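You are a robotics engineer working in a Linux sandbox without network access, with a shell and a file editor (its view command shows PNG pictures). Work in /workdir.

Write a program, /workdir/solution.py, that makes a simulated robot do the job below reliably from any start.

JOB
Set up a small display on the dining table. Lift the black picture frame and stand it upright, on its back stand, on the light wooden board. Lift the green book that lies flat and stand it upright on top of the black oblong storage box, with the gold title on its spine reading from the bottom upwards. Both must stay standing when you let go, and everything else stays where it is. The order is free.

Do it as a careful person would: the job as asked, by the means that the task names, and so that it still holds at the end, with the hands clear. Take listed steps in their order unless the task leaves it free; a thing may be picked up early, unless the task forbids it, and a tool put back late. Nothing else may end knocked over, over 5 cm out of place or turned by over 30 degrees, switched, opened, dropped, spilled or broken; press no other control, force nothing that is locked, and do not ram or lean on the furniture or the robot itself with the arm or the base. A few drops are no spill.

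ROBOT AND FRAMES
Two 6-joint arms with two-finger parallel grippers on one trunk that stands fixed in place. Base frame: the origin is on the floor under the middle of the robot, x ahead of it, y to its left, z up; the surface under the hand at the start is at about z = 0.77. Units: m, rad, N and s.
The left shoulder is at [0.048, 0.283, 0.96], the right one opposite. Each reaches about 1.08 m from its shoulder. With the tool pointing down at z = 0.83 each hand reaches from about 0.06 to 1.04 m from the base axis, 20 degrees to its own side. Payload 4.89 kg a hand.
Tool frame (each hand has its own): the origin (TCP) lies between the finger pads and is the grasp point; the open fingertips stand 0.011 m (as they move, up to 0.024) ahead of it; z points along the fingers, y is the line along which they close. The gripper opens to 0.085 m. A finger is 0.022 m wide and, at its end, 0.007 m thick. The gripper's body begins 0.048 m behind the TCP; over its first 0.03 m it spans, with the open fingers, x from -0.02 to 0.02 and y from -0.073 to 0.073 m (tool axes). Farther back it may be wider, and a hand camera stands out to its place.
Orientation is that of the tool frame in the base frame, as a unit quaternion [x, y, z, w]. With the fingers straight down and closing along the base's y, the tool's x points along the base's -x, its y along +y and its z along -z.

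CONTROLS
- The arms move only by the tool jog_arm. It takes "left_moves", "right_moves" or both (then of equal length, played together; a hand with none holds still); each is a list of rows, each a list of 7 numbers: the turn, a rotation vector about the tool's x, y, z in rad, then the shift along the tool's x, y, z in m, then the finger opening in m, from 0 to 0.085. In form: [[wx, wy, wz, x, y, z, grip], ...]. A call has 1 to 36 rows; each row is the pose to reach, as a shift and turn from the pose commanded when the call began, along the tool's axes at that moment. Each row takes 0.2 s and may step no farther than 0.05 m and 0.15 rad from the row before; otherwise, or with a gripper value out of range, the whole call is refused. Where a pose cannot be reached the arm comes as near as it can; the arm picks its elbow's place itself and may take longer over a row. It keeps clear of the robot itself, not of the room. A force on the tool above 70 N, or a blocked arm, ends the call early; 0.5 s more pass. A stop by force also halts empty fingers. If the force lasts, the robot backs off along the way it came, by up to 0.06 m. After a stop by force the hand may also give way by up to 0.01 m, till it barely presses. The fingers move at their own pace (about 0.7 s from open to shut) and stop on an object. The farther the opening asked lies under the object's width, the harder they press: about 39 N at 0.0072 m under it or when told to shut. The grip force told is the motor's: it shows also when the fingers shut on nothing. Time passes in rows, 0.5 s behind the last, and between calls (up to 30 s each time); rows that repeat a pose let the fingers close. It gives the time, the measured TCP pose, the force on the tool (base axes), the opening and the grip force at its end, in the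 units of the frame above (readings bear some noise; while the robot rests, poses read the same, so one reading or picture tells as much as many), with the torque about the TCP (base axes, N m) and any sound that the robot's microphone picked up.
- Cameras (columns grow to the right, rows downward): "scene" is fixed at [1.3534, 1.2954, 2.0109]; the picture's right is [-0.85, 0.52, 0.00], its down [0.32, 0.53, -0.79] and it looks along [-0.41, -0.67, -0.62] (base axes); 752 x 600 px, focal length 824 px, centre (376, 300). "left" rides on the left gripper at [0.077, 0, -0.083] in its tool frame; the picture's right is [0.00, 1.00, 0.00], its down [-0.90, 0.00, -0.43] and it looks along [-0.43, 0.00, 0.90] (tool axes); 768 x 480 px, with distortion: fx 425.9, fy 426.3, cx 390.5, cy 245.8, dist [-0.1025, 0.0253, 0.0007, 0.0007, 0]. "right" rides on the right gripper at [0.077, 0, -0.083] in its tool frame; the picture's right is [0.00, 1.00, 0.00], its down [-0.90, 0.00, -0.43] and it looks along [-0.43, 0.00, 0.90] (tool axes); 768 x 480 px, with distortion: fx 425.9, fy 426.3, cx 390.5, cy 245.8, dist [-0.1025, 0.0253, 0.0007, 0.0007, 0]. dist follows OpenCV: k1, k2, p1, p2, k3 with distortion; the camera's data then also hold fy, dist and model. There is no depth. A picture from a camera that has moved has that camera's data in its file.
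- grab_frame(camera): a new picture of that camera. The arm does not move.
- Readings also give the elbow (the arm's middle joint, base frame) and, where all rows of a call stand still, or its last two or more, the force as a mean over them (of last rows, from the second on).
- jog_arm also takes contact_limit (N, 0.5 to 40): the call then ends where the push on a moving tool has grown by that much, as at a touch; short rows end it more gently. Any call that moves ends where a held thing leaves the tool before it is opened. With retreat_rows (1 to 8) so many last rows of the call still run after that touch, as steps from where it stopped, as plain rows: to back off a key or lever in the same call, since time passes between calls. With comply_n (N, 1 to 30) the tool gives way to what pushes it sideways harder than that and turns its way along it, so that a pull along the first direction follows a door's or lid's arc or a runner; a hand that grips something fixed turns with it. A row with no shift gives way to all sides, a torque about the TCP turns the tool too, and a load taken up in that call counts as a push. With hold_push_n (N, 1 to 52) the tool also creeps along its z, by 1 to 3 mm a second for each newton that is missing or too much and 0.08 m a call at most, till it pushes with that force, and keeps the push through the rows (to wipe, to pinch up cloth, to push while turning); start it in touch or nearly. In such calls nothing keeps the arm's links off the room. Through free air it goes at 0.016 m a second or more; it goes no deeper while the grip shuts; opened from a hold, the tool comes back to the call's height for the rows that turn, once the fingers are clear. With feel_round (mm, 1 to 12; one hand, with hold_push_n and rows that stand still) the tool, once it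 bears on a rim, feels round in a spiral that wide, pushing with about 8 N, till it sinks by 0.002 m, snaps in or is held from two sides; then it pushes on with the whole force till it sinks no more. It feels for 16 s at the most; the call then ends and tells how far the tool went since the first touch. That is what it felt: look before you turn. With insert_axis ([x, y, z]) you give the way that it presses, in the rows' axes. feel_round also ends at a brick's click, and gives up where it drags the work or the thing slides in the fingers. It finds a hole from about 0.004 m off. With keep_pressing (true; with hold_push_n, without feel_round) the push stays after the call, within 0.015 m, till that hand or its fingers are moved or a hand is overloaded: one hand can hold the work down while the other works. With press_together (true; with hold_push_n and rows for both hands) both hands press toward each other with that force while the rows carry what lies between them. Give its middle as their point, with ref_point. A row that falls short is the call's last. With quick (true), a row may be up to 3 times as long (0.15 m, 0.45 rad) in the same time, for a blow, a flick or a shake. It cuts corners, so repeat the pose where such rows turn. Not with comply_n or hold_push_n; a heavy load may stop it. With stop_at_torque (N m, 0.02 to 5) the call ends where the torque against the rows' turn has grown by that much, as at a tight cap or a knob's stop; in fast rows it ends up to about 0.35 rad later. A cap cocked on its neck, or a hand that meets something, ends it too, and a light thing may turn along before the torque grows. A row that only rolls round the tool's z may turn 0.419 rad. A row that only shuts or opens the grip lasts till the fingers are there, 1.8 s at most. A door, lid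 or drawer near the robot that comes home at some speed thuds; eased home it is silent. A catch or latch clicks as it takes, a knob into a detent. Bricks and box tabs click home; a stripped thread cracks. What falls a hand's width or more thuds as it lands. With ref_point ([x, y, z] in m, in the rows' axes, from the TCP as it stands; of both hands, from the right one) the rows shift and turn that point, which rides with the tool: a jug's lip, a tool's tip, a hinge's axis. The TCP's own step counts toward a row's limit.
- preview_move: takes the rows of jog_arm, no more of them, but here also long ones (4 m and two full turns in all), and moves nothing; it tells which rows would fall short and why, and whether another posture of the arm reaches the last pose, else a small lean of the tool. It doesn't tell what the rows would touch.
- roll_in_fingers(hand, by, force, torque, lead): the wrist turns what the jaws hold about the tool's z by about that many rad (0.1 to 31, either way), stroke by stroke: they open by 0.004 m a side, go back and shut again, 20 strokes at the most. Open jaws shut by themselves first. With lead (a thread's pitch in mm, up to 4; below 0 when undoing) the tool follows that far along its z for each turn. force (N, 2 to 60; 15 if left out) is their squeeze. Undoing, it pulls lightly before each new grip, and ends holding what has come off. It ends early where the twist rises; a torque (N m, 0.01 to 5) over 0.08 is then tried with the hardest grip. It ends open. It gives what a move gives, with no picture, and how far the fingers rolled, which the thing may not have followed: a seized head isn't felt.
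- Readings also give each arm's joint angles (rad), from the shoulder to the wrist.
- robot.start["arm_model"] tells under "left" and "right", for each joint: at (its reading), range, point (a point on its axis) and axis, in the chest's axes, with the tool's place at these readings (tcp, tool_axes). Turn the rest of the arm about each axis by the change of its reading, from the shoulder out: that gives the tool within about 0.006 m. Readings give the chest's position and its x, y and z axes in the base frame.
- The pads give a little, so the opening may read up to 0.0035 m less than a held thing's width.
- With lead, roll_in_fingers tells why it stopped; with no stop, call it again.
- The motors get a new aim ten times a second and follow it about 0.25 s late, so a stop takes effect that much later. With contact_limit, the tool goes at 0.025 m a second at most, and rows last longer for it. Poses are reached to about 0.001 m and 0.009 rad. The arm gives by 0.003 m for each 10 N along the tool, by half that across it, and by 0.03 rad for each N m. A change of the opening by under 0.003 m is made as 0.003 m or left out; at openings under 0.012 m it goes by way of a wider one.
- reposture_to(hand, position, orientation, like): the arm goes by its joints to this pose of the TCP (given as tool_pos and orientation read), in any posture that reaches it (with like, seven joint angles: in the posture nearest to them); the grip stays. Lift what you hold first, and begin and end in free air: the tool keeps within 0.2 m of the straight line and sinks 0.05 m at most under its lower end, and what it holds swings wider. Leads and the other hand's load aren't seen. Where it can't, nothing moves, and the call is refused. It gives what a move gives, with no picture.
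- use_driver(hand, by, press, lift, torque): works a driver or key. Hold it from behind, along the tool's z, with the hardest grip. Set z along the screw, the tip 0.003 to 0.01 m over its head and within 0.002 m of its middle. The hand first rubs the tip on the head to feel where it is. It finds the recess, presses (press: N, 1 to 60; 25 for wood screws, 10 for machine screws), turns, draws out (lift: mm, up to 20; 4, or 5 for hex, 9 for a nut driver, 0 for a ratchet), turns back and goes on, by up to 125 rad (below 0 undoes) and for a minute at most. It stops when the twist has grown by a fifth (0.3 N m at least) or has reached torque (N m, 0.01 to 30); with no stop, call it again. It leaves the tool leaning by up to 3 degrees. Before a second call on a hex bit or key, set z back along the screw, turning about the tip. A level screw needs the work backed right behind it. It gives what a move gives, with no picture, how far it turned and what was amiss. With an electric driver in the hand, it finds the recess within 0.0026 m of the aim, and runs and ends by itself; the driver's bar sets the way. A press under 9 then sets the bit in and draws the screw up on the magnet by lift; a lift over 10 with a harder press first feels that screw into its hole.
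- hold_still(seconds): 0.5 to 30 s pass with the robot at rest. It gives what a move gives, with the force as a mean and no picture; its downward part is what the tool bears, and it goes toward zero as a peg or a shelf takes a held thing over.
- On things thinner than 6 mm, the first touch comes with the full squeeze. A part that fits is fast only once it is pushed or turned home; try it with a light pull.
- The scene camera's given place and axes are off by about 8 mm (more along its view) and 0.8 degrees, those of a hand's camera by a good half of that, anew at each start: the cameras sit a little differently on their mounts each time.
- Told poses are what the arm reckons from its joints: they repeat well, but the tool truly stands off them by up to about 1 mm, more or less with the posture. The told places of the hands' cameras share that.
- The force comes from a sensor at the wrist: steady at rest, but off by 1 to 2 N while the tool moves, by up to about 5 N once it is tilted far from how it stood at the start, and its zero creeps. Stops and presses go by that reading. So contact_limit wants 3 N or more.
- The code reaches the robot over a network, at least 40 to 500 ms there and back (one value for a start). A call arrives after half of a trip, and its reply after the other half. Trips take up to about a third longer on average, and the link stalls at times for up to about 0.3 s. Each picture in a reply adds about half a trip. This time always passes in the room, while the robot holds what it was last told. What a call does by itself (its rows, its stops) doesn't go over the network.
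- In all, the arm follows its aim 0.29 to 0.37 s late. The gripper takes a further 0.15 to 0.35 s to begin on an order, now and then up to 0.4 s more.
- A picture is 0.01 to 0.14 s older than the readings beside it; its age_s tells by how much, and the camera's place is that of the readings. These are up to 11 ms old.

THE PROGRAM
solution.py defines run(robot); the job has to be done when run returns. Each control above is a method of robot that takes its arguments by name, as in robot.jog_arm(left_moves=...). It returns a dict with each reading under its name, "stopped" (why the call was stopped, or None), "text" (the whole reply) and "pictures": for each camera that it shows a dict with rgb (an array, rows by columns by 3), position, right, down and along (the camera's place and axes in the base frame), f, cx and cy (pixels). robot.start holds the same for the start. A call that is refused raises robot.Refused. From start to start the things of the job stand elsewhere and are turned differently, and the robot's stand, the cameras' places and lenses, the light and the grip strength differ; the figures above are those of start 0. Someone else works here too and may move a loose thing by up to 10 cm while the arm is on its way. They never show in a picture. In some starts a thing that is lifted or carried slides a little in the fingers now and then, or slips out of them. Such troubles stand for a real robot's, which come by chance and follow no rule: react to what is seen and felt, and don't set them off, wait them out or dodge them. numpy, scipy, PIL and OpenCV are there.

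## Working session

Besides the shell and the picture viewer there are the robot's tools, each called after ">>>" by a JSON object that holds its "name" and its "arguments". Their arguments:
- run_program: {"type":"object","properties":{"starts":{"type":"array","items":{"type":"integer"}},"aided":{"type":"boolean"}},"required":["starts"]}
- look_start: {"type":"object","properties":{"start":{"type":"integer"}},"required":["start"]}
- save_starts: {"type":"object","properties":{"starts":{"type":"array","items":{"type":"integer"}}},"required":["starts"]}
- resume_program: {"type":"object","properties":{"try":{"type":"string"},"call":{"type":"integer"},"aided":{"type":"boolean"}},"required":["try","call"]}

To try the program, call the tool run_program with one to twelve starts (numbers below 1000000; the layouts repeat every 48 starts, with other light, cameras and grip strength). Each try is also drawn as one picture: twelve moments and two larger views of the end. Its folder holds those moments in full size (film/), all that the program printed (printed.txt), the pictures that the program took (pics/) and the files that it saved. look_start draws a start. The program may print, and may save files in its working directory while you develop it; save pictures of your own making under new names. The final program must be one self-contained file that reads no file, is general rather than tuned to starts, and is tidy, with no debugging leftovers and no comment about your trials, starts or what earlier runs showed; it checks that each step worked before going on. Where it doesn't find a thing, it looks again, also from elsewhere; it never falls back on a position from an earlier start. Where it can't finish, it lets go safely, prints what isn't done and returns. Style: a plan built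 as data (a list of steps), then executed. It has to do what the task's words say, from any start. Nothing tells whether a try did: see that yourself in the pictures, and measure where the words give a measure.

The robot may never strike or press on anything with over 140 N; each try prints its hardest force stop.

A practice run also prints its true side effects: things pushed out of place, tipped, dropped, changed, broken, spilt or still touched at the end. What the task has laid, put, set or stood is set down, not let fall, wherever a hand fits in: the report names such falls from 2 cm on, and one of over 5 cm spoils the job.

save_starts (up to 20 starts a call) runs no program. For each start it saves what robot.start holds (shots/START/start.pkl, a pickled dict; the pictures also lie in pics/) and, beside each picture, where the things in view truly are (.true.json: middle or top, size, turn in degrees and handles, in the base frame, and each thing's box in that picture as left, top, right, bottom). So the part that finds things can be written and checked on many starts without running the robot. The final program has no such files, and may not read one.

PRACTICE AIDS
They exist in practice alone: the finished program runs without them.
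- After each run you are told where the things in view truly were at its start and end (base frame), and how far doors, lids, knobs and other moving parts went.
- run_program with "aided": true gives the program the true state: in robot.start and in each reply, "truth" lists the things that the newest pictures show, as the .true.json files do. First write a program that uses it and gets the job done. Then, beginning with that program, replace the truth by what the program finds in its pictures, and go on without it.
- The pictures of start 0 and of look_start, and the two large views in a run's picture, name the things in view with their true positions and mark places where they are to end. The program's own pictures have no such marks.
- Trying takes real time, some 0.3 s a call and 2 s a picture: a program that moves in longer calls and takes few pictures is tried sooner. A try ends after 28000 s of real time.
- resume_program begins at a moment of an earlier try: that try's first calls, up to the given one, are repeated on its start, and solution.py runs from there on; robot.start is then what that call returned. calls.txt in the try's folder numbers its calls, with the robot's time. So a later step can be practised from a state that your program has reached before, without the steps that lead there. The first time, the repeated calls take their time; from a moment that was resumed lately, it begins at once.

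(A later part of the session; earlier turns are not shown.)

```bash
cd /workdir; cat dev/parts/30_rig.py dev/parts/40_plans.py
```

```text
# ---------------------------------------------------------------- moving the robot

Pace = namedtuple("Pace", "step swing")
BRISK, STEADY, GENTLE, CREEP = Pace(0.04, 0.12), Pace(0.018, 0.075), Pace(0.01, 0.04), Pace(0.004, 0.04)
OTHER = {"left": "right", "right": "left"}
ASTRAY = "the arm left its way"


class Trouble(Exception):
    """A step did not work out; the message says how."""


class DeadEnd(Trouble):
    """Trouble that trying again wouldn't help."""


def camera_pose(picture):
    axes = np.column_stack([picture[key] for key in ("right", "down", "along")])
    return pose(Rotation.from_matrix(axes).as_matrix(), picture["position"])


class Rig:
    """The robot with its latest readings, moved along paths of joint angles."""

    def __init__(self, robot):
        self.robot, self.reading = robot, robot.start
        self.arms = {hand: Arm(hand, robot.start) for hand in ("left", "right")}
        self.opening = dict.fromkeys(self.arms, OPEN)
        self.mounts = {hand: inverse(self.tool(hand)) @ camera_pose(robot.start["pictures"][hand]) for hand in self.arms}

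    def tool(self, hand):
        return pose(Rotation.from_quat(self.reading[hand + "_orientation"]).as_matrix(),
                    self.reading[hand + "_tool_pos"])

    def joints(self, hand):
        return np.delete(self.reading[hand + "_joint angles"], 2)

    def bend(self, hand):
        return 1 if self.joints(hand)[4] > 0 else -1

    def width(self, hand):
        return self.reading[hand + "_gripper_width"]

    def spheres(self, hand):
        _, centres, radii, _ = self.arms[hand].spheres(self.joints(hand), self.width(hand))
        return centres[0], radii

    def all_spheres(self):
        return [np.concatenate(column) for column in zip(*map(self.spheres, self.arms))]

    def pictures(self, cameras):
        return {camera: self.robot.grab_frame(camera=camera)["pictures"][camera] for camera in cameras}

    def rest(self, seconds):
        self.reading = self.robot.hold_still(seconds=seconds)

    def _jog(self, hand, tools, openings=None, **options):
        relative = inverse(self.tool(hand)) @ tools
        if openings is None:
            openings = np.full(len(tools), self.opening[hand])
        rows = np.column_stack([rotvec(relative), relative[:, :3, 3], openings])
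        try:
            self.reading = self.robot.jog_arm(**{hand + "_moves": rows.tolist()}, **options)
        except self.robot.Refused as refusal:
            raise Trouble(f"a move of the {hand} arm was refused: {refusal}") from refusal
        return self.reading["stopped"]

    def follow(self, hand, q, pace, **options):
        """Run along joint angles. Returns why it stopped early, or None."""
        q = filled(np.vstack([self.joints(hand), q]), 0.02)
        straight = np.abs(q[:, 4]) < 0.2
        cuts = np.union1d(np.flatnonzero(np.diff(straight)) + 1, [0, len(q) - 1])
        for begin, end in zip(cuts, cuts[1:]):
            if straight[begin] and self._swing(hand, q[end]):
                stopped = self.reading["stopped"] or self._astray(hand, q[end])
            else:
                stopped = self._glide(hand, q[begin:end + 1], pace, **options)
            if stopped:
                return stopped
        return None

    def _swing(self, hand, q):
        """Go by the joints, as is needed where the wrist passes straight. False if that is refused."""
        tool = self.arms[hand].tool(q)
        try:
            self.reading = self.robot.reposture_to(
                hand=hand, position=tool[:3, 3].tolist(), like=np.insert(q, 2, 0).tolist(),
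                orientation=Rotation.from_matrix(tool[:3, :3]).as_quat().tolist())
        except self.robot.Refused:
            return False
        return True

    def _glide(self, hand, q, pace, **options):
        """Go by tool poses, in as few calls as it takes, each easing in and out."""
        arm = self.arms[hand]
        q = filled(np.vstack([self.joints(hand), q]), 0.02)
        tools = arm.tool(q)
        steps = np.linalg.inv(tools[:-1]) @ tools[1:]
        rows = np.max([np.linalg.norm(steps[:, :3, 3], axis=1) / pace.step,
                       np.linalg.norm(rotvec(steps), axis=1) / pace.swing,
                       np.abs(np.diff(q, axis=0)).max(1) / (1.3 * pace.swing)], 0)
        clock = np.concatenate([[0], np.cumsum(rows + 1e-6)])
        cuts = np.linspace(0, clock[-1], int(clock[-1] / 32) + 2)
        for begin, end in zip(cuts, cuts[1:]):
            count = int(np.ceil(end - begin)) + 2
            speed = np.minimum(np.minimum(np.arange(1, count + 1), np.arange(count, 0, -1)) / 3, 1)
            moments = begin + (end - begin) * np.cumsum(speed) / speed.sum()
            aims = np.column_stack([np.interp(moments, clock, angle) for angle in q.T])
            if stopped := self._jog(hand, arm.tool(aims), **options) or self._astray(hand, aims[-1]):
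                return stopped
        return None

    def _astray(self, hand, q):
        off = np.abs(self.joints(hand) - q).max() > 0.25 or gap(self.tool(hand), self.arms[hand].tool(q))[0] > 0.015
        return ASTRAY if off else None

    def straight(self, hand, *tools):
        """Joint angles along straight ways from here through tool poses, or None if the arm doesn't reach."""
        q = self.arms[hand].joints(polyline(self.tool(hand), *tools), self.bend(hand))
        return None if np.isnan(q).any() else q

    def set_fingers(self, hand, opening, rows=1):
        """Bring the fingers to an opening, spread over so many rows, and let them settle."""
        ramp = np.linspace(self.width(hand), opening, rows + 1)[1:]
        self.opening[hand] = opening
        openings = np.clip(np.concatenate([ramp, [opening] * 2]), 0, OPEN)
        self._jog(hand, np.tile(self.tool(hand), (len(openings), 1, 1)), openings)


# ---------------------------------------------------------------- planning the handling

# The book's end stands out only a little over the canister, so the fingers can't go deep on it.
SHALLOW, DEEP = 0.021, 0.034
SKIM = 0.008
# The frame is carried leaning forward a little: were it to land on its stand first, that would pitch it over.
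BOW = turn(X, 0.035)
MARGIN = 0.012

# key: which of the grips it is; enter: joint angles from the waiting pose to the thing; grip: the tool's pose in the
# thing's frame once the fingers are shut; tip: joint angles that tilt the thing first, the fingers narrowed round it.
Pick = namedtuple("Pick", "key enter grip tip narrow", defaults=(None, None))


def pinch(place, slant, roll):
    """Tool pose that closes across a thing's y and points down its z, slanted toward its x."""
    y, z = roll * Y, np.sin(slant) * X - np.cos(slant) * UP
    return pose(np.stack([np.cross(y, z), y, z], 1), place)


def top_grips(height, deepest=SHALLOW):
    """Grips over the middle of the top edge: from anywhere else a thing would swivel between the pads."""
    for slant in (0, 5, -5, 10, -10, 15, -15, 22, -22, 30, -30, 37, -37):
        angle = np.radians(slant)
        depth = np.clip(0.048 * np.cos(angle) - 0.02 * abs(np.sin(angle)) - 0.005, SHALLOW, deepest)
        for roll in (1, -1):
            if abs(slant) < 25 or roll * slant < 0:
                yield (slant, roll), pinch(UP * (height - depth), angle, roll)


def straddling_width(tool):
    """Opening at which fingers that lean across the frame's top bar are clear of it (tool in its frame), or None."""
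    for opening in np.arange(FRAME_THICK, OPEN - 0.004, 0.002):
        tip = 0.024 - 0.013 * (opening / OPEN) ** 2
        pads = apply(tool, list(itertools.product((-0.011, 0.011), (-opening / 2, opening / 2),
                                                  np.linspace(-0.045, tip, 16))))
        if np.abs(pads[pads[:, 2] < FRAME_HEIGHT, 1]).min() > FRAME_THICK / 2 + 0.003:
            return opening + 0.004
    return None


class Planner:
    """Ways for one hand to handle one thing, in the world as last seen. Where there is none, a method gives None."""

    def __init__(self, rig, world, hand, name=None):
        self.world, self.name, self.arm, self.other = world, name, rig.arms[hand], rig.spheres(OTHER[hand])
        self.room = Space(self.arm, solids(world), self.other)
        self.around = Space(self.arm, solids(world, (name,)), self.other)

    def laden(self, grip, floor=TABLE_Z, without=()):
        load = [part.moved(inverse(grip)) for part in SHAPES[self.name]]
        return Space(self.arm, solids(self.world, (self.name, *without)), self.other, 0.025, load, floor)

    def homeward(self, place):
        return unit((self.arm.shoulder - place[:3, 3]) * (1, 1, 0))

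    def plain_pick(self, key, place, grip, bend=1, back_off=0.07):
        enter = self.around.follows(polyline(backed(place @ grip, back_off), place @ grip), bend, MARGIN)
        return None if enter is None else Pick(key, enter, grip)

    def leaves(self, tool, bend):
        """Joint angles that take the open hand off the thing."""
        for distance, onward in itertools.product((0.07, 0.045, 0.038), (self.homeward(tool) + 0.3 * UP, UP)):
            clear = backed(tool, distance / max(-tool[2, 2], 0.8))
            way = self.around.leads_on(polyline(tool, clear, shift(0.05 * onward) @ clear), bend, MARGIN)
            if way is not None:
                return way
        return None

    def stands(self, goal, grip):
        """Whether the thing can be let down on a goal, and left there."""
        tool = goal @ grip
        down = self.around.follows(polyline(raised(tool, self.hover(grip)), tool), 1, MARGIN)
        return down is not None and self.leaves(tool, 1) is not None


class FramePlanner(Planner):
    """The frame is taken by its top bar and carried upright, a little higher than the board."""

    @staticmethod
    def hover(grip):
        """Height over the board: so low that a frame which slides meets the table while the fingers still flank it."""
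        return np.clip(FRAME_HEIGHT - grip[2, 3] - 0.004, 0.02, 0.03)

    def tipping_picks(self, key, grip, lean):
        """For a frame too far off for an upright hand: straddle its top bar leaning, then tip it toward the robot."""
        frame = self.world["frame"]
        side = np.sign(self.homeward(frame) @ frame[:3, 1])
        edge = Y * (FRAME_DEPTH - FRAME_THICK / 2 if side > 0 else -FRAME_THICK / 2)
        leaning = turn(X, -side * lean, grip[:3, 3]) @ grip
        enter = self.around.follows(polyline(raised(backed(frame @ leaning, 0.05), 0.03), frame @ leaning), 1, MARGIN)
        if enter is None or (narrow := straddling_width(leaning)) is None:
            return
        for tilt in np.radians(np.arange(5, 31, 3)):
            tools = [frame @ turn(X, -side * tilt * t, edge) @ turn(X, -side * lean * (1 - t), grip[:3, 3]) @ grip
                     for t in np.linspace(0, 1, 25)]
            if (tip := self.around.follows(np.array(tools), 1, MARGIN)) is not None:
                yield Pick(key, enter, grip, tip, narrow)

    def picks(self, leans, favourite):
        grips = {(slant, roll, lean): grip for lean in leans
                 for (slant, roll), grip in top_grips(FRAME_HEIGHT, DEEP if lean < 20 else SHALLOW)}
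        for key in sorted(grips, key=lambda k: (k != favourite, abs(k[0]) + 2 * k[2] + 20 * (k[2] > 0))):
            if key[2]:
                yield from itertools.islice(self.tipping_picks(key, grips[key], np.radians(key[2])), 3)
            elif pick := self.plain_pick(key, self.world["frame"], grips[key]):
                yield pick

    def pick(self, favourite=None, leans=(0, 10, 18, 26, 34, 42)):
        """The most upright grip with which the frame can be brought all the way."""
        for pick in itertools.islice(self.picks(leans, favourite), 60):
            lift = self.lift(self.arm.tool((pick.enter if pick.tip is None else pick.tip)[-1]), pick.grip)
            if lift is not None and lift[:, 2].min() > 0.2 and self.carry(self.arm.tool(lift[-1]), pick.grip, 14):
                return pick
        return None

    def corner_pick(self, favourite=None):
        """A grip on the nearer top corner, by which the frame can be drawn along its own width."""
        frame = self.world["frame"]
        side = np.sign(self.homeward(frame) @ frame[:3, 0])
        keys = sorted((k for k in itertools.product((35, 45, 55, 65), (side, -side)) if k[0] > 0),
                      key=lambda k: k != favourite)
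        for slant, roll in keys:
            grip = pinch((side * 0.12, 0, FRAME_HEIGHT - SHALLOW), np.radians(-side * slant), roll)
            pick = self.plain_pick((slant, roll), frame, grip, back_off=0.08)
            if pick and pick.enter[:, 2].min() > 0.25 and self.drawing(frame @ grip, grip) is not None:
                return pick
        return None

    def drawing(self, tool, grip):
        """Joint angles that draw the frame by its corner, raised a little, to where an upright hand gets at it."""
        frame, space = tool @ inverse(grip), self.laden(grip, TABLE_Z - 0.03)
        for slants, distance in itertools.product((16, 31), np.arange(0.06, 0.32, 0.03)):
            move = shift(np.sign(grip[0, 3]) * distance * frame[:3, 0])
            picks = (self.plain_pick(key, move @ frame, top) for key, top in top_grips(FRAME_HEIGHT, DEEP)
                     if abs(key[0]) < slants)
            if any(pick and pick.enter[:, 2].min() > 0.4 for pick in picks):
                way = space.leads_on(polyline(tool, raised(tool, SKIM), raised(move @ tool, SKIM), move @ tool), 1, 0.02)
                if way is not None and self.leaves(move @ tool, 1) is not None:
                    return way
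        return None

    def lift(self, tool, grip):
        """Joint angles up to the height for carrying. A tilted frame can't stand, so it is righted first, low down."""
        frame, space = tool @ inverse(grip), self.laden(grip, TABLE_Z - 0.03)
        level, height = underside("frame", frame), TABLE_Z + BOARD_TOP + self.hover(grip)
        for skim, veer, distance in itertools.product((level + SKIM, height), (0, 0.5, -0.5), np.arange(0, 0.31, 0.02)):
            x, y, _ = frame[:3, 3] + apply(turn(UP, veer), distance * self.homeward(frame))[0]
            upright = standing(x, y, height, heading(frame)) @ BOW
            if not self.arm.joints((upright @ grip)[None], 1)[0, 2] > 0.25:
                continue
            frames = [raised(place, skim - underside("frame", place)) for place in polyline(frame, upright)]
            way = space.leads_on(polyline(tool, *(np.array(frames) @ grip), upright @ grip), 1, MARGIN)
            if way is not None:
                return way
        return None

    def refuge(self, origin):
        """Where the lifted frame can be put down again: right under it, unless that is astride the board's rim."""
        place = standing(*self.world["frame"][:2, 3], TABLE_Z, heading(self.world["frame"]))
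        points = apply(place, np.concatenate([part.lattice(0.02) for part in SHAPES["frame"]]))
        out = overhang(points, "board", self.world["board"])
        return place if out.min() > 0.008 or out.max() < 0.005 else None

    def carry(self, tool, grip, tries=40):
        """From the lifted frame: joint angles to just over the board, and the frame's goal on it."""
        frame, space, rng = tool @ inverse(grip), self.laden(grip, without=["board"]), np.random.default_rng(0)
        hover, ends = self.hover(grip), []
        lifted = raised(tool, max(0.0, TABLE_Z + BOARD_TOP + hover - underside("frame", frame)))
        for half_turn in (0, np.pi):
            goal = self.world["board"] @ turn(UP, half_turn) @ shift((0, (FRAME_THICK - FRAME_DEPTH) / 2, BOARD_TOP))
            if self.stands(goal, grip):
                # Of the two ways round, only one may stay within the range of the last joint.
                short = wrap(heading(goal) - heading(frame))
                ends += [(goal, swing) for swing in (short, short - np.sign(short) * 2 * np.pi) if abs(swing) < 4.8]
        here = np.append(frame[:2, 3], heading(frame))
        for attempt, (goal, swing) in itertools.product(range(tries), sorted(ends, key=lambda end: abs(end[1]))):
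            # It is drawn in before it is turned, so that it sweeps nothing that stands farther out on the table.
            last = np.append(goal[:2, 3], here[2] + swing)
            first = here + (last - here) * (0.35, 0.35, 0)
            height = hover + (0.17 if attempt > 0.7 * tries else 0)
            if attempt:
                # Detours stay over the table, and no farther out than the frame has been.
                low = np.minimum(np.minimum(here, last)[:2], (0.45, -0.35))
                first[:2] = np.clip(first[:2] + rng.normal(0, 0.06, 2), low, (max(here[0] - 0.08, 0.8), 0.3))
                last[:2] = np.clip(last[:2] + rng.normal(0, 0.1, 2), low, (0.85, 0.3))
            stations = [standing(x, y, goal[2, 3] + height, yaw) for x, y, yaw in np.linspace(first, last, 4)]
            tools = polyline(lifted, *(np.array(stations + [raised(goal, height), raised(goal, hover)]) @ BOW @ grip))
            way = space.leads_on(tools, 1, 0.025 if attempt < tries / 2 else MARGIN)
            if way is not None:
                return way, goal
        return None


class BookPlanner(Planner):
    """The book is taken by the end that is to be its top. Its width stays level, so its weight never twists it."""

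    @staticmethod
    def hover(grip):
        return 0.045

    def goals(self, grip):
        """Upright places on the box within reach, the most central and square ones first, with what each costs."""
        x, y, yaw = np.array(list(itertools.product(np.arange(-0.1, 0.101, 0.02), np.arange(-0.08, 0.081, 0.02),
                                                    np.radians(np.arange(0, 360, 15))))).T
        (long, short, _), (wide, thick, _) = SHAPES["box"][0].half, SHAPES["book"][0].half
        cos, sin = np.abs(np.cos(yaw)), np.abs(np.sin(yaw))
        rim = np.minimum(long - np.abs(x) - wide * cos - thick * sin, short - np.abs(y) - wide * sin - thick * cos)
        goals = np.tile(np.eye(4), (len(x), 1, 1))
        goals[:, :3, :3] = Rotation.from_rotvec(np.outer(yaw, UP)).as_matrix()
        goals[:, :3, 3] = np.column_stack([x, y, np.full(len(x), BOX_TOP)])
        goals = self.world["box"] @ goals
        elbow = self.arm.joints(raised(goals @ grip, self.hover(grip) + 0.01), 1)[:, 2]
        cost = (np.hypot(x, y) + 0.015 * (cos * sin > 0.01) + 3 * np.maximum(0.04 - rim, 0)
                + 0.1 * np.maximum(0.45 - elbow, 0))
        usable = np.flatnonzero((rim > 0.022) & ~np.isnan(elbow))
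        return [(cost[i], goals[i]) for i in usable[np.argsort(cost[usable])]]

    @staticmethod
    def attitude(tool, grip):
        """The gripped book as (x, y, z of the grip, heading of its width, its tilt about that)."""
        book = tool @ inverse(grip)
        unturned = turn(UP, -heading(book)) @ book
        return np.append(tool[:3, 3], [heading(book), np.arctan2(unturned[2, 1], unturned[2, 2])])

    @staticmethod
    def level_way(grip, *attitudes):
        steps = filled(attitudes, np.array([0.015, 0.015, 0.015, 0.05, 0.05]))
        return np.array([standing(*step[:4]) @ turn(X, step[4]) @ pose(grip[:3, :3]) for step in steps])

    def bend(self, tool):
        """A hand that points about level reaches so near a book only with its wrist bent back."""
        return 1 if tool[2, 2] < -0.5 else -1

    def wrist_flip(self, tool, grip, rng):
        """One try at joint angles that bring the wrist over from bent back to bent forward."""
        space = self.laden(grip)
        roll = self.arm.joints(tool[None], -1)[0, 5]
        q1, q2, q3, crossing, last = rng.uniform((-0.45, -0.45, 1.5, 0.8, 0), (0.35, 0.35, 2.4, np.pi / 2, 0.5))
        stations = [(np.pi / 2, -0.8), (crossing, -BENT - 0.1), (crossing, BENT + 0.1), (last, 0.8)]
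        q = filled(np.array([(q1, q2, q3, q2 + q3 - pitch, q5, roll + np.pi / 2 - pitch) for pitch, q5 in stations]), 0.05)
        for _ in range(4):
            slope = [(self.arm.tool(q + nudge * np.eye(6)[5]) @ inverse(grip))[:, 2, 0] for nudge in (0, 1e-3)]
            q[:, 5] -= np.clip(1e-3 * slope[0] / (slope[1] - slope[0]), -0.5, 0.5)
        if not ((q > self.arm.low) & (q < self.arm.high)).all() or np.abs(np.diff(q, axis=0)).max() > 0.15:
            return None
        if space.clearance(q).min() < 0.035:
            return None
        here, there = self.attitude(tool, grip), self.attitude(self.arm.tool(q[0]), grip)
        there[3] = here[3] + wrap(there[3] - here[3])
        way = space.leads_on(self.level_way(grip, here, there), -1, 0.03)
        return None if way is None or np.abs(way[-1] - q[0]).max() > 0.15 else np.vstack([way, q[1:]])

    def effort(self, q):
        """Low for a way that stays low, ends near the box and keeps well clear of everything."""
        places = self.arm.tool(q)[:, :3, 3]
        return (2 * places[:, 2].max() + np.linalg.norm(places[-1, :2] - self.world["box"][:2, 3])
                - 2 * min(0.08, self.around.clearance(q[-40:]).min()))

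    def approach(self, tool, grip, goals):
        """From a tool pose with the wrist bent forward: joint angles to just over a goal, and that goal."""
        space, here = self.laden(grip), self.attitude(tool, grip)
        ranked = sorted(goals[:60], key=lambda g: g[0] + 0.012 * abs(wrap(heading(g[1]) - here[3])))
        for cost, goal in ranked[:8]:
            if cost > goals[0][0] + 0.04 or not self.stands(goal, grip):
                continue
            there = self.attitude(raised(goal @ grip, self.hover(grip)), grip)
            there[3] = here[3] + wrap(there[3] - here[3])
            hanging = here + (there - here) * (0.5, 0.5, 0, 0.5, 1)
            hanging[2] = max(there[2] + 0.02, min(here[2], there[2] + 0.1))
            for stations in ([hanging], []) if abs(here[4]) > 0.2 else ([], [hanging]):
                if (way := space.leads_on(self.level_way(grip, here, *stations, there), 1, 0.03)) is not None:
                    return way, goal
        return None

    def lift(self, tool, grip):
        return self.around.leads_on(polyline(tool, raised(tool, self.hover(grip))), self.bend(tool), 0.005)

    def refuge(self, origin):
        """Where the lifted book can be put down again: where it was taken from, while it is still near."""
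        return origin if gap(origin, self.world["book"])[0] < 0.08 else None

    def carry(self, tool, grip, tries=150):
        """From the lifted book: joint angles to just over the box, and the book's goal on it."""
        goals, rng = self.goals(grip), np.random.default_rng(0)
        if self.bend(tool) > 0:
            return self.approach(tool, grip, goals)
        flips = (self.wrist_flip(tool, grip, rng) for _ in range(tries if goals else 0))
        for flip in sorted(itertools.islice((q for q in flips if q is not None), 30), key=self.effort):
            if found := self.approach(self.arm.tool(flip[-1]), grip, goals):
                return np.vstack([flip, found[0]]), found[1]
        return None

    def pick(self, favourite=None):
        """The grip with which the book can be brought to the best place on the box."""
        book, picks = self.world["book"], []
        roomy = Space(self.arm, solids(self.world, ("book", "canister")), self.other)
        for key, grip in top_grips(BOOK_HEIGHT):
            pick = self.plain_pick(key, book, grip, self.bend(book @ grip), 0.048)
            if pick and (goals := self.goals(grip)):
                tight = max(0.0, 0.04 - roomy.clearance(pick.enter).min())
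                picks.append((goals[0][0] + 0.0005 * abs(key[0]) + tight - 0.03 * (key == favourite), pick))
        for _, pick in sorted(picks, key=lambda ranked: ranked[0]):
            lift = self.lift(book @ pick.grip, pick.grip)
            if lift is not None and self.carry(self.arm.tool(lift[-1]), pick.grip):
                return pick
        return None


class InterimPlanner(BookPlanner):
    """Stands the book up on the canister that it lay on, where it can be taken anew with any slant."""

    def goals(self, grip):
        return [(0, self.world["canister"] @ standing(0, 0, CANISTER_TOP, yaw)) for yaw in np.arange(12) * np.pi / 6]
```

```bash
cd /workdir; cat dev/parts/50_view.py dev/parts/60_sight.py
```

```text
# ---------------------------------------------------------------- pictures

BLACK, GREEN, TAN, PALE = range(4)
# The mix of log red, green and blue that rises where a picture passes on to each colour.
CUES = np.array([(-1.5, 0, 1), (-1.5, 1.5, 0), (-1, 2.6, -1), (-0.3, 0.8, 0)], np.float32)
# What else may show at an edge of each colour: between the book's green covers lie its pale pages.
OR_ELSE = np.array([BLACK, PALE, TAN, PALE])

# What a camera sees of each thing.
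Part = namedtuple("Part", "block rounding colour")
PANE = block((-0.106, -0.0035, 0.039), (0.106, 0.009, 0.291))
PANEL = SHAPES["frame"][0].corners()[[0, -1]]
LOOKS = {
    "frame": [Part(block(PANEL[0], (0.145, 0.011, 0.039)), 0.0035, BLACK),
              Part(block((-0.145, -0.011, 0.291), PANEL[1]), 0.0035, BLACK),
              Part(block(PANEL[0], (-0.106, 0.011, FRAME_HEIGHT)), 0.0035, BLACK),
              Part(block((0.106, -0.011, 0), PANEL[1]), 0.0035, BLACK),
              Part(PANE, 0, PALE), Part(SHAPES["frame"][1], 0.001, BLACK)],
    "book": [Part(SHAPES["book"][0], 0.001, GREEN)],
    "board": [Part(SHAPES["board"][0], 0.004, TAN)],
    "box": [Part(SHAPES["box"][0], 0.01, BLACK)],
}


def edges_of(part, spacing=0.012):
    """Points along a part's twelve edges, each with the normals of the two faces that meet there."""
    half, rows = part.block.half - part.rounding, []
    for axis, signs in itertools.product(range(3), itertools.product((-1, 1), repeat=2)):
        first, second = np.delete(np.eye(3), axis, 0) * np.array(signs)[:, None]
        count = int(2 * half[axis] / spacing)
        rows += [((first + second) * half + np.eye(3)[axis] * (i - (count - 1) / 2) * spacing, first, second)
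                 for i in range(count)]
    points, first, second = np.swapaxes(rows, 0, 1)
    return apply(part.block.pose, points), first, second


EDGES = {name: [edges_of(part) for part in parts] for name, parts in LOOKS.items()}


def entry(solid, eye, points):
    """How far along each ray from the eye (0) to a point (1) a block is met; infinite where it is missed."""
    origin, rays = (eye - solid.pose[:3, 3]) @ solid.pose[:3, :3], (points - eye) @ solid.pose[:3, :3] + 1e-12
    ends = (-solid.half - origin) / rays, (solid.half - origin) / rays
    enters, leaves = np.minimum(*ends).max(-1), np.maximum(*ends).min(-1)
    return np.where((enters < leaves) & (leaves > 0), enters, np.inf)


def ramp(value, low, high):
    return np.clip((value - low) / (high - low), 0, 1)


def sample(image, pixels):
    """An image's values at pixels (..., 2)."""
    flat = np.zeros((pixels.size // 2048 + 1, 1024, 2), np.float32)
    flat.reshape(-1)[:pixels.size] = pixels.ravel()
    values = cv2.remap(image, flat, None, cv2.INTER_LINEAR, borderMode=cv2.BORDER_REPLICATE)
    return values.reshape((-1,) + image.shape[2:])[:pixels.size // 2].reshape(pixels.shape[:-1] + image.shape[2:])


class View:
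    """One picture with its camera's lens and pose, and the spheres (centres, radii) of the arms that may hide things."""

    def __init__(self, picture, spheres):
        self.spheres = spheres
        self.told = self.pose = camera_pose(picture)
        self.focal = np.array([picture["f"], picture.get("fy", picture["f"])])
        self.centre = np.array([picture["cx"], picture["cy"]])
        self.distortion = picture.get("dist", np.zeros(5))
        self.rgb = picture["rgb"]
        logs = np.log(cv2.GaussianBlur(self.rgb.astype(np.float32), (0, 0), 0.8) + 12)
        self.cues = logs @ CUES.T
        light, red, yellow = logs[..., 1], logs[..., 0] - logs[..., 1], logs[..., 1] - logs[..., 2]
        green = ramp(0.5 * yellow - red, 0.08, 0.25)
        self.colours = np.stack([
            ramp(self.cues[..., BLACK], -2.85, -2.35) * (1 - green), green,
            ramp(yellow - 0.8 * red, -0.06, 0.04) * ramp(light, 4.2, 4.8) * ramp(yellow, -0.03, 0.1) * (1 - green),
            ramp(-red, -0.25, -0.1) * ramp(light, 3.9, 4.7) * (1 - green)], -1)

    @property
    def eye(self):
        return self.pose[:3, 3]

    def project(self, points):
        """Pixels of points, and whether they lie in the picture."""
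        local = (points - self.eye) @ self.pose[:3, :3]
        flat = np.clip(local[..., :2] / np.maximum(local[..., 2:], 1e-3), -1.5, 1.5)
        k1, k2, p1, p2, k3 = self.distortion
        r2, tangential = (flat ** 2).sum(-1, keepdims=True), np.array([p2, p1])
        bent = flat * (1 + r2 * (k1 + r2 * (k2 + r2 * k3)) + 2 * (flat @ tangential)[..., None]) + r2 * tangential
        pixels = bent * self.focal + self.centre
        inside = (pixels > 4).all(-1) & (pixels < np.array(self.rgb.shape[1::-1]) - 5).all(-1)
        return pixels, inside & (local[..., 2] > 0.03)

    def sees(self, points, world):
        """Whether points lie in the picture, and behind neither an arm nor one of the things."""
        rays, centres, radii = points - self.eye, self.spheres[0] - self.eye, self.spheres[1]
        length, squares = np.linalg.norm(rays, axis=-1), (centres ** 2).sum(1)
        ahead = (squares > (radii + 0.004) ** 2) & (centres @ self.pose[:3, 2] > 0)
        along = unit(rays) @ centres[ahead].T
        crossed = (along > np.sqrt(squares[ahead] - radii[ahead] ** 2)) & (along < length[:, None])
        clear = self.project(points)[1] & ~crossed.any(1)
        for solid in solids(world, ("canister",)):
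            clear &= entry(solid, self.eye, points) > 1 - 0.003 / length
        return clear

    def outline(self, name, place, others):
        """Where a thing's outline should show: points (base frame), their outward normals and the colours inside."""
        eye, found = apply(inverse(place), self.eye)[0], []
        for part, (points, first, second) in zip(LOOKS[name], EDGES[name]):
            facing = [((eye - points) * face).sum(1, keepdims=True) for face in (first, second)]
            rim = (facing[0] * facing[1] < 0)[:, 0]
            normals = unit(first * np.abs(facing[1]) + second * np.abs(facing[0]))[rim]
            points = points[rim] + part.rounding * normals
            shows = np.ones(len(points), bool)
            for beside in LOOKS[name]:
                if beside.colour != part.colour:
                    shows &= entry(beside.block, eye, points - 0.0005 * normals) > 0.999
                elif beside is not part:
                    shows &= np.isinf(entry(beside.block, eye, points + 0.003 * normals))
            found.append((points[shows], normals[shows], np.full(shows.sum(), part.colour)))
        points, normals, colours = (np.concatenate(column) for column in zip(*found))
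        points, normals = apply(place, points), normals @ place[:3, :3].T
        shows = self.sees(points, others)
        return points[shows], normals[shows], colours[shows]

    def edges(self, points, normals, colours, reach):
        """For points of an outline: pixels outward to the best edge near each, its strength, and pixels a metre."""
        pixels = self.project(points)[0]
        outward = (self.project(points + 1e-4 * normals)[0] - pixels) / 1e-4
        scale, outward = np.linalg.norm(outward, axis=1), unit(outward)
        offsets = np.arange(-np.ceil(2.5 * reach) - 3, np.ceil(2.5 * reach) + 4)
        taps = (pixels[:, None, None] + offsets[:, None, None] * outward[:, None, None]
                + np.array([-2, 0, 2])[:, None] * (outward[:, ::-1] * (1, -1))[:, None, None])
        rows = np.arange(len(points))
        profile = sample(self.cues, taps).mean(2)
        step = (profile[:, :-4] + profile[:, 1:-3] - profile[:, 3:-1] - profile[:, 4:]) / 2
        step = np.maximum(step[rows, :, colours], 0.7 * step[rows, :, OR_ELSE[colours]])
        before, peak, after, offsets = step[:, :-2], step[:, 1:-1], step[:, 2:], offsets[3:-3]
        strength = ramp(peak, 0.08, 0.4) * ((peak >= before) & (peak > after))
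        best = (strength * np.exp(-0.5 * (offsets / reach) ** 2) * (1 + 0.3 * np.minimum(peak, 1))).argmax(1)
        before, peak, after = before[rows, best], peak[rows, best], after[rows, best]
        fine = 0.5 * (after - before) / np.maximum(2 * peak - before - after, 1e-6)
        return offsets[best] + np.clip(fine, -0.5, 0.5), strength[rows, best], scale

    def title_sense(self, book):
        """+1 or -1 as a title on the book's +x face reads along or against its z; 0 if none can be read there."""
        across, along = np.meshgrid(np.linspace(-0.016, 0.016, 65), np.linspace(0.025, 0.175, 301), indexing="ij")
        pixels, inside = self.project(apply(book, np.stack([np.full_like(along, 0.075), across, along], -1)))
        if not inside.all() or sample(self.colours, pixels)[10:-10, :, GREEN].mean() < 0.25:
            return 0
        ink = cv2.GaussianBlur(np.log(sample(self.rgb.astype(np.float32), pixels)[..., 0] + 12), (0, 0), 0.8)
        strokes = np.abs(ink[:, 2:] - ink[:, :-2]).mean(1)
        strokes -= strokes.min()
        # More letters rise above the band of the small ones than hang below it.
        first, last = np.flatnonzero(strokes >= 0.6 * strokes.max())[[0, -1]]
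        above, below = strokes[max(first - 9, 0):max(first - 2, 0)].sum(), strokes[last + 3:last + 10].sum()
        if strokes.max() < 0.06 or max(above, below) < 1.25 * min(above, below):
            return 0
        return 1 if above > below else -1


# ---------------------------------------------------------------- finding the things

CAMERAS = ("scene", "left", "right")
CAMERA_DOUBT = np.array([[0.006] * 3 + [0.01] * 3] + [[0.003] * 3 + [0.005] * 3] * 2).ravel()
CAMERA_DRIFT = np.array([[0.0001] * 6] + [[0.0004] * 6] * 2).ravel()

# The ways in which each thing is looked for, in this order.
UPRIGHT = shift(UP * TABLE_Z)
FLAT = pose([[0, 0, -1], [1, 0, 0], [0, -1, 0]], (BOOK_HEIGHT / 2, 0, TABLE_Z + BOOK_THICK / 2))
RESTS = {"book": [raised(FLAT, CANISTER_TOP), raised(UPRIGHT, BOX_TOP), raised(FLAT, BOX_TOP), FLAT, UPRIGHT],
         "frame": [UPRIGHT, raised(UPRIGHT, BOARD_TOP)], "box": [UPRIGHT], "board": [UPRIGHT]}
# A frame that has slipped from the hand may stand with one side on the board.
LEANS = {"frame": [turn(axis, sign * angle, UP * FRAME_HEIGHT / 2)
                   for axis, angle in ((X, 0.15), (Y, 0.08)) for sign in (1, -1)]}

# A thing's supposed pose, and how far it may be off: shifts along and turns about the axes of the anchor.
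Guess = namedtuple("Guess", "place anchor doubt")


class Fit(namedtuple("Fit", "place visible support")):
    """A fitted pose; of its outline so many points are in view, and so many lie on edges."""

    def merit(self):
        return self.support - 0.3 * self.visible

    def holds(self, points, share):
        return self.visible >= points and self.support >= share * self.visible


def nudge(amounts):
    return pose(Rotation.from_rotvec(amounts[3:]).as_matrix(), amounts[:3])


def leverage(anchor, points, normals):
    """How far points move along their normals for each shift along and turn about the anchor's axes."""
    return np.hstack([normals @ anchor[:3, :3], np.cross(points - anchor[:3, 3], normals) @ anchor[:3, :3]])


def resting(name, place, slack=0.02):
    """Guess for a thing that rests on a known level."""
    return Guess(place, shift(middle(name, place)), np.array([slack, slack, 0.0005, 0.001, 0.001, 6 * slack]))


def loose(name, place):
    """Guess for a thing that may also lean a little, or rest on another."""
    return Guess(place, shift(middle(name, place)), np.array([0.02, 0.02, 0.005, 0.03, 0.03, 0.12]))


def stencil(name, rest):
    """Points of a resting thing and round it, with the colour and the weight by which each speaks for it."""
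    if name == "frame":
        bars = [(x, 0, z) for x in np.linspace(-0.125, 0.125, 7) for z in (0.02, 0.31)]
        bars += [(x, 0, z) for x in (-0.125, 0.125) for z in (0.08, 0.165, 0.25)]
        pane = [(x, 0, z) for x in (-0.08, 0, 0.08) for z in (0.08, 0.165, 0.25)]
        beside = [(x, 0, z) for x in (-0.175, 0.175) for z in (0.02, 0.08, 0.165, 0.25, 0.31)]
        beside += [(x, 0, 0.37) for x in np.linspace(-0.125, 0.125, 5)]
        groups = [(apply(rest, bars), BLACK, 0.7), (apply(rest, pane), PALE, 0.3), (apply(rest, beside), BLACK, -0.4)]
    else:
        body = corners(name, rest)
        low, high, colour = body.min(0), body.max(0), LOOKS[name][0].colour
        levels = [high[2]] if high[2] - low[2] < 0.05 else [low[2] + 0.02, high[2]]
        groups = []
        for margin, weight in ((-0.012, 1), (0.022, -0.6)):
            xs, ys = (np.linspace(low[axis] - margin, high[axis] + margin, 6) for axis in (0, 1))
            rim = [(x, y, z) for x in xs for y in ys for z in levels if x in xs[[0, -1]] or y in ys[[0, -1]]]
            groups.append((np.array(rim), colour, weight))
    return [(point, colour, weight / len(points)) for points, colour, weight in groups for point in points]


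class Sight:
    """Finds things in the three cameras' pictures, and learns meanwhile how the cameras truly sit."""

    def __init__(self):
        self.views = []
        self.mounts, self.covariance = np.zeros(len(CAMERA_DOUBT)), np.diag(CAMERA_DOUBT ** 2)

    def show(self, pictures, spheres):
        self.views = [View(pictures[camera], spheres) for camera in CAMERAS]
        self.covariance = self.covariance + np.diag(CAMERA_DRIFT ** 2)
        self._mount(self.mounts)

    def _mount(self, mounts):
        for view, amounts in zip(self.views, mounts.reshape(-1, 6)):
            view.pose = view.told @ nudge(amounts)

    def candidates(self, name, rest, others, near, radius, count=4):
        """The poses, a rest shifted over the table near a place and turned, at which the colours best suit a thing."""
        cell, pad = 0.01, 25
        xs, ys = np.arange(0.25 - pad * cell, 1.3 + pad * cell, cell), np.arange(-0.7 - pad * cell, 0.6 + pad * cell, cell)
        ground, marks, layers = np.array(list(itertools.product(xs, ys, [0]))), stencil(name, rest), {}
        for height in {round(point[2], 3) for point, _, _ in marks}:
            points, total, weight = ground + height * UP, 0.1, 0.4
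            for view in self.views:
                seen = view.sees(points, others)[:, None]
                total, weight = total + seen * sample(view.colours, view.project(points)[0]), weight + seen
            layers[height] = np.moveaxis((total / weight).reshape(len(xs), len(ys), -1), 2, 0).astype(np.float32)
        yaws = np.radians(np.arange(0, 180, 5))
        scores = np.zeros((len(yaws), len(xs) - 2 * pad, len(ys) - 2 * pad), np.float32)
        for score, yaw in zip(scores, yaws):
            cells = np.round(apply(turn(UP, yaw), [point for point, _, _ in marks])[:, :2] / cell).astype(int) + pad
            for (i, j), (point, colour, weight) in zip(cells, marks):
                score += weight * layers[round(point[2], 3)][colour, i:i + len(score), j:j + score.shape[1]]
        scores *= np.hypot(xs[pad:-pad, None] - near[0], ys[pad:-pad] - near[1]) < radius
        found, best = [], scores.max()
        while len(found) < count and scores.max() > max(0.15, 0.6 * best):
            k, i, j = np.unravel_index(scores.argmax(), scores.shape)
            found.append(standing(xs[i + pad], ys[j + pad], 0, yaws[k]) @ rest)
            scores[np.arange(k - 4, k + 5) % len(yaws), max(i - 5, 0):i + 6, max(j - 5, 0):j + 6] = 0
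        return found

    def fit(self, guesses, others, learn=False):
        """Shift the guessed things, and the cameras on their mounts, till the outlines lie on the pictures' edges."""
        size = len(self.mounts)
        prior = block_diag(np.linalg.inv(self.covariance), *[np.diag(guess.doubt ** -2.0) for guess in guesses.values()])
        state = mean = np.concatenate([self.mounts, np.zeros(6 * len(guesses))])
        for reach in (9, 6, 4, 2.5, 1.5, 1.5):
            self._mount(state[:size])
            places = {name: guess.anchor @ nudge(amounts) @ inverse(guess.anchor) @ guess.place
                      for (name, guess), amounts in zip(guesses.items(), state[size:].reshape(-1, 6))}
            slopes, offsets, strengths, fits = [], [], [], {}
            for number, (name, guess) in enumerate(guesses.items()):
                around = {other: place for other, place in {**others, **places}.items() if other != name}
                visible = support = 0
                for camera, view in enumerate(self.views):
                    points, normals, colours = view.outline(name, places[name], around)
                    offset, strength, scale = view.edges(points, normals, colours, reach)
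                    slope = np.zeros((len(points), len(state)))
                    slope[:, 6 * camera:6 * camera + 6] = -leverage(view.pose, points, normals)
                    slope[:, size + 6 * number:size + 6 * number + 6] = leverage(guess.anchor, points, normals)
                    # An edge is good to about a pixel, and the shapes to half a millimetre.
                    error = np.hypot(1, 0.0005 * scale)
                    slopes.append(slope * (scale / error)[:, None])
                    offsets.append(offset / error)
                    strengths.append(strength)
                    visible += len(points)
                    support += (np.minimum(2 * strength, 1) * (np.abs(offset) < 1.8 * error)).sum()
                fits[name] = Fit(places[name], visible, support)
            slopes, offsets, strengths = np.vstack(slopes), np.concatenate(offsets), np.concatenate(strengths)
            change = np.zeros(len(state))
            for tolerance in (reach, 0.6 * reach, 0.4 * reach, 0.4 * reach):
                # Neighbouring points err alike, so each counts for only a share.
                weights = 0.15 * strengths / (1 + ((offsets - slopes @ change) / max(tolerance, 1)) ** 2) ** 2
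                information = prior + slopes.T @ (weights[:, None] * slopes)
                change = np.linalg.solve(information, slopes.T @ (weights * offsets) + prior @ (mean - state))
            state = state + change
        if learn:
            self.mounts, self.covariance = state[:size], np.linalg.inv(information)[:size, :size]
        self._mount(self.mounts)
        return fits


class Scene:
    """Where the things were last seen, and how a held one sits in the hand (grip: the tool's pose in its frame)."""

    def __init__(self, rig):
        self.rig, self.sight = rig, Sight()
        self.places, self.seen = {}, set()
        self.held = self.hand = self.grip = None

    def hold(self, name, hand, grip):
        self.held, self.hand, self.grip = name, hand, grip

    def release(self):
        if self.held:
            self.places[self.held] = self.rig.tool(self.hand) @ inverse(self.grip)
        self.hold(None, None, None)

    def look(self, pictures=None, everywhere=False):
        self.sight.show(pictures or self.rig.pictures(CAMERAS), self.rig.all_spheres())
        if self.held:
            self.places[self.held] = self.rig.tool(self.hand) @ inverse(self.grip)
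        guesses = {}
        for name in RESTS:
            if guess := self._in_hand(name) if name == self.held else self._at_rest(name, everywhere):
                guesses[name], self.places[name] = guess, guess.place
        self.seen = set(guesses)
        if guesses:
            for name, fit in self.sight.fit(guesses, self.places, learn=True).items():
                self.places[name] = fit.place
        if self.held:
            self.grip = inverse(self.places[self.held]) @ self.rig.tool(self.hand)
        if self.held != "book" and "book" in guesses:
            if abs(underside("book", self.places["book"]) - TABLE_Z - CANISTER_TOP) < 0.005:
                self.places["canister"] = standing(*middle("book", self.places["book"])[:2], TABLE_Z, 0)

    def _fit(self, name, guess):
        return self.sight.fit({name: guess}, self.places)[name]

    def _in_hand(self, name):
        """A held thing may have slid or swivelled between the pads, but hardly moved any other way."""
        tool, doubt = self.rig.tool(self.hand), np.array([0.01, 0.001, 0.02, 0.03, 0.1, 0.015])
        fits = [self._fit(name, Guess(raised(self.places[name], -slide), tool, doubt)) for slide in (0, 0.018, 0.036)]
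        best = max(fits, key=Fit.merit)
        return Guess(best.place, tool, doubt) if best.holds(40, 0.45) else None

    def _at_rest(self, name, everywhere):
        """A thing is where it was if its outline still suits well there; else it is searched for."""
        known, level, fits, region = self.places.get(name), None, [], (TABLE_MIDDLE, np.inf)
        if known is not None:
            level = settled(name, known, self.places)
            guess = loose(name, known) if level is None else resting(name, level)
            fits = [fit for fit in [self._facing(name, guess, 8)] if fit.holds(30, 0.45)]
            if not everywhere:
                region = middle(name, known), 0.35 if level is None else 0.16
        if not any(fit.holds(30, 0.75) for fit in fits):
            others = {other: place for other, place in self.places.items() if other != name}
            places = [place for rest in RESTS[name] for place in self.sight.candidates(name, rest, others, *region)]
            guesses = [resting(name, place) for place in places if settled(name, place, others) is not None]
            if known is not None and level is None:
                guesses += [loose(name, place @ lean) for place in places for lean in LEANS.get(name, ())]
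            fits += [fit for fit in (self._facing(name, guess, 0) for guess in guesses) if fit.holds(60, 0.6)]
        if not fits:
            return None
        place = max(fits, key=Fit.merit).place
        if known is not None:
            place = min(lookalikes(name, place), key=lambda alike: gap(alike, known)[1])
        level = settled(name, place, self.places)
        return loose(name, place) if level is None else resting(name, level)

    def _facing(self, name, guess, habit):
        """The fit from a guess. The frame is also tried facing about, which has to win by more than the habit."""
        fit = self._fit(name, guess)
        if name == "frame":
            about = self._fit(name, guess._replace(place=half_turned(name, fit.place, UP)))
            return about if about.merit() > fit.merit() + habit else fit
        return fit
```

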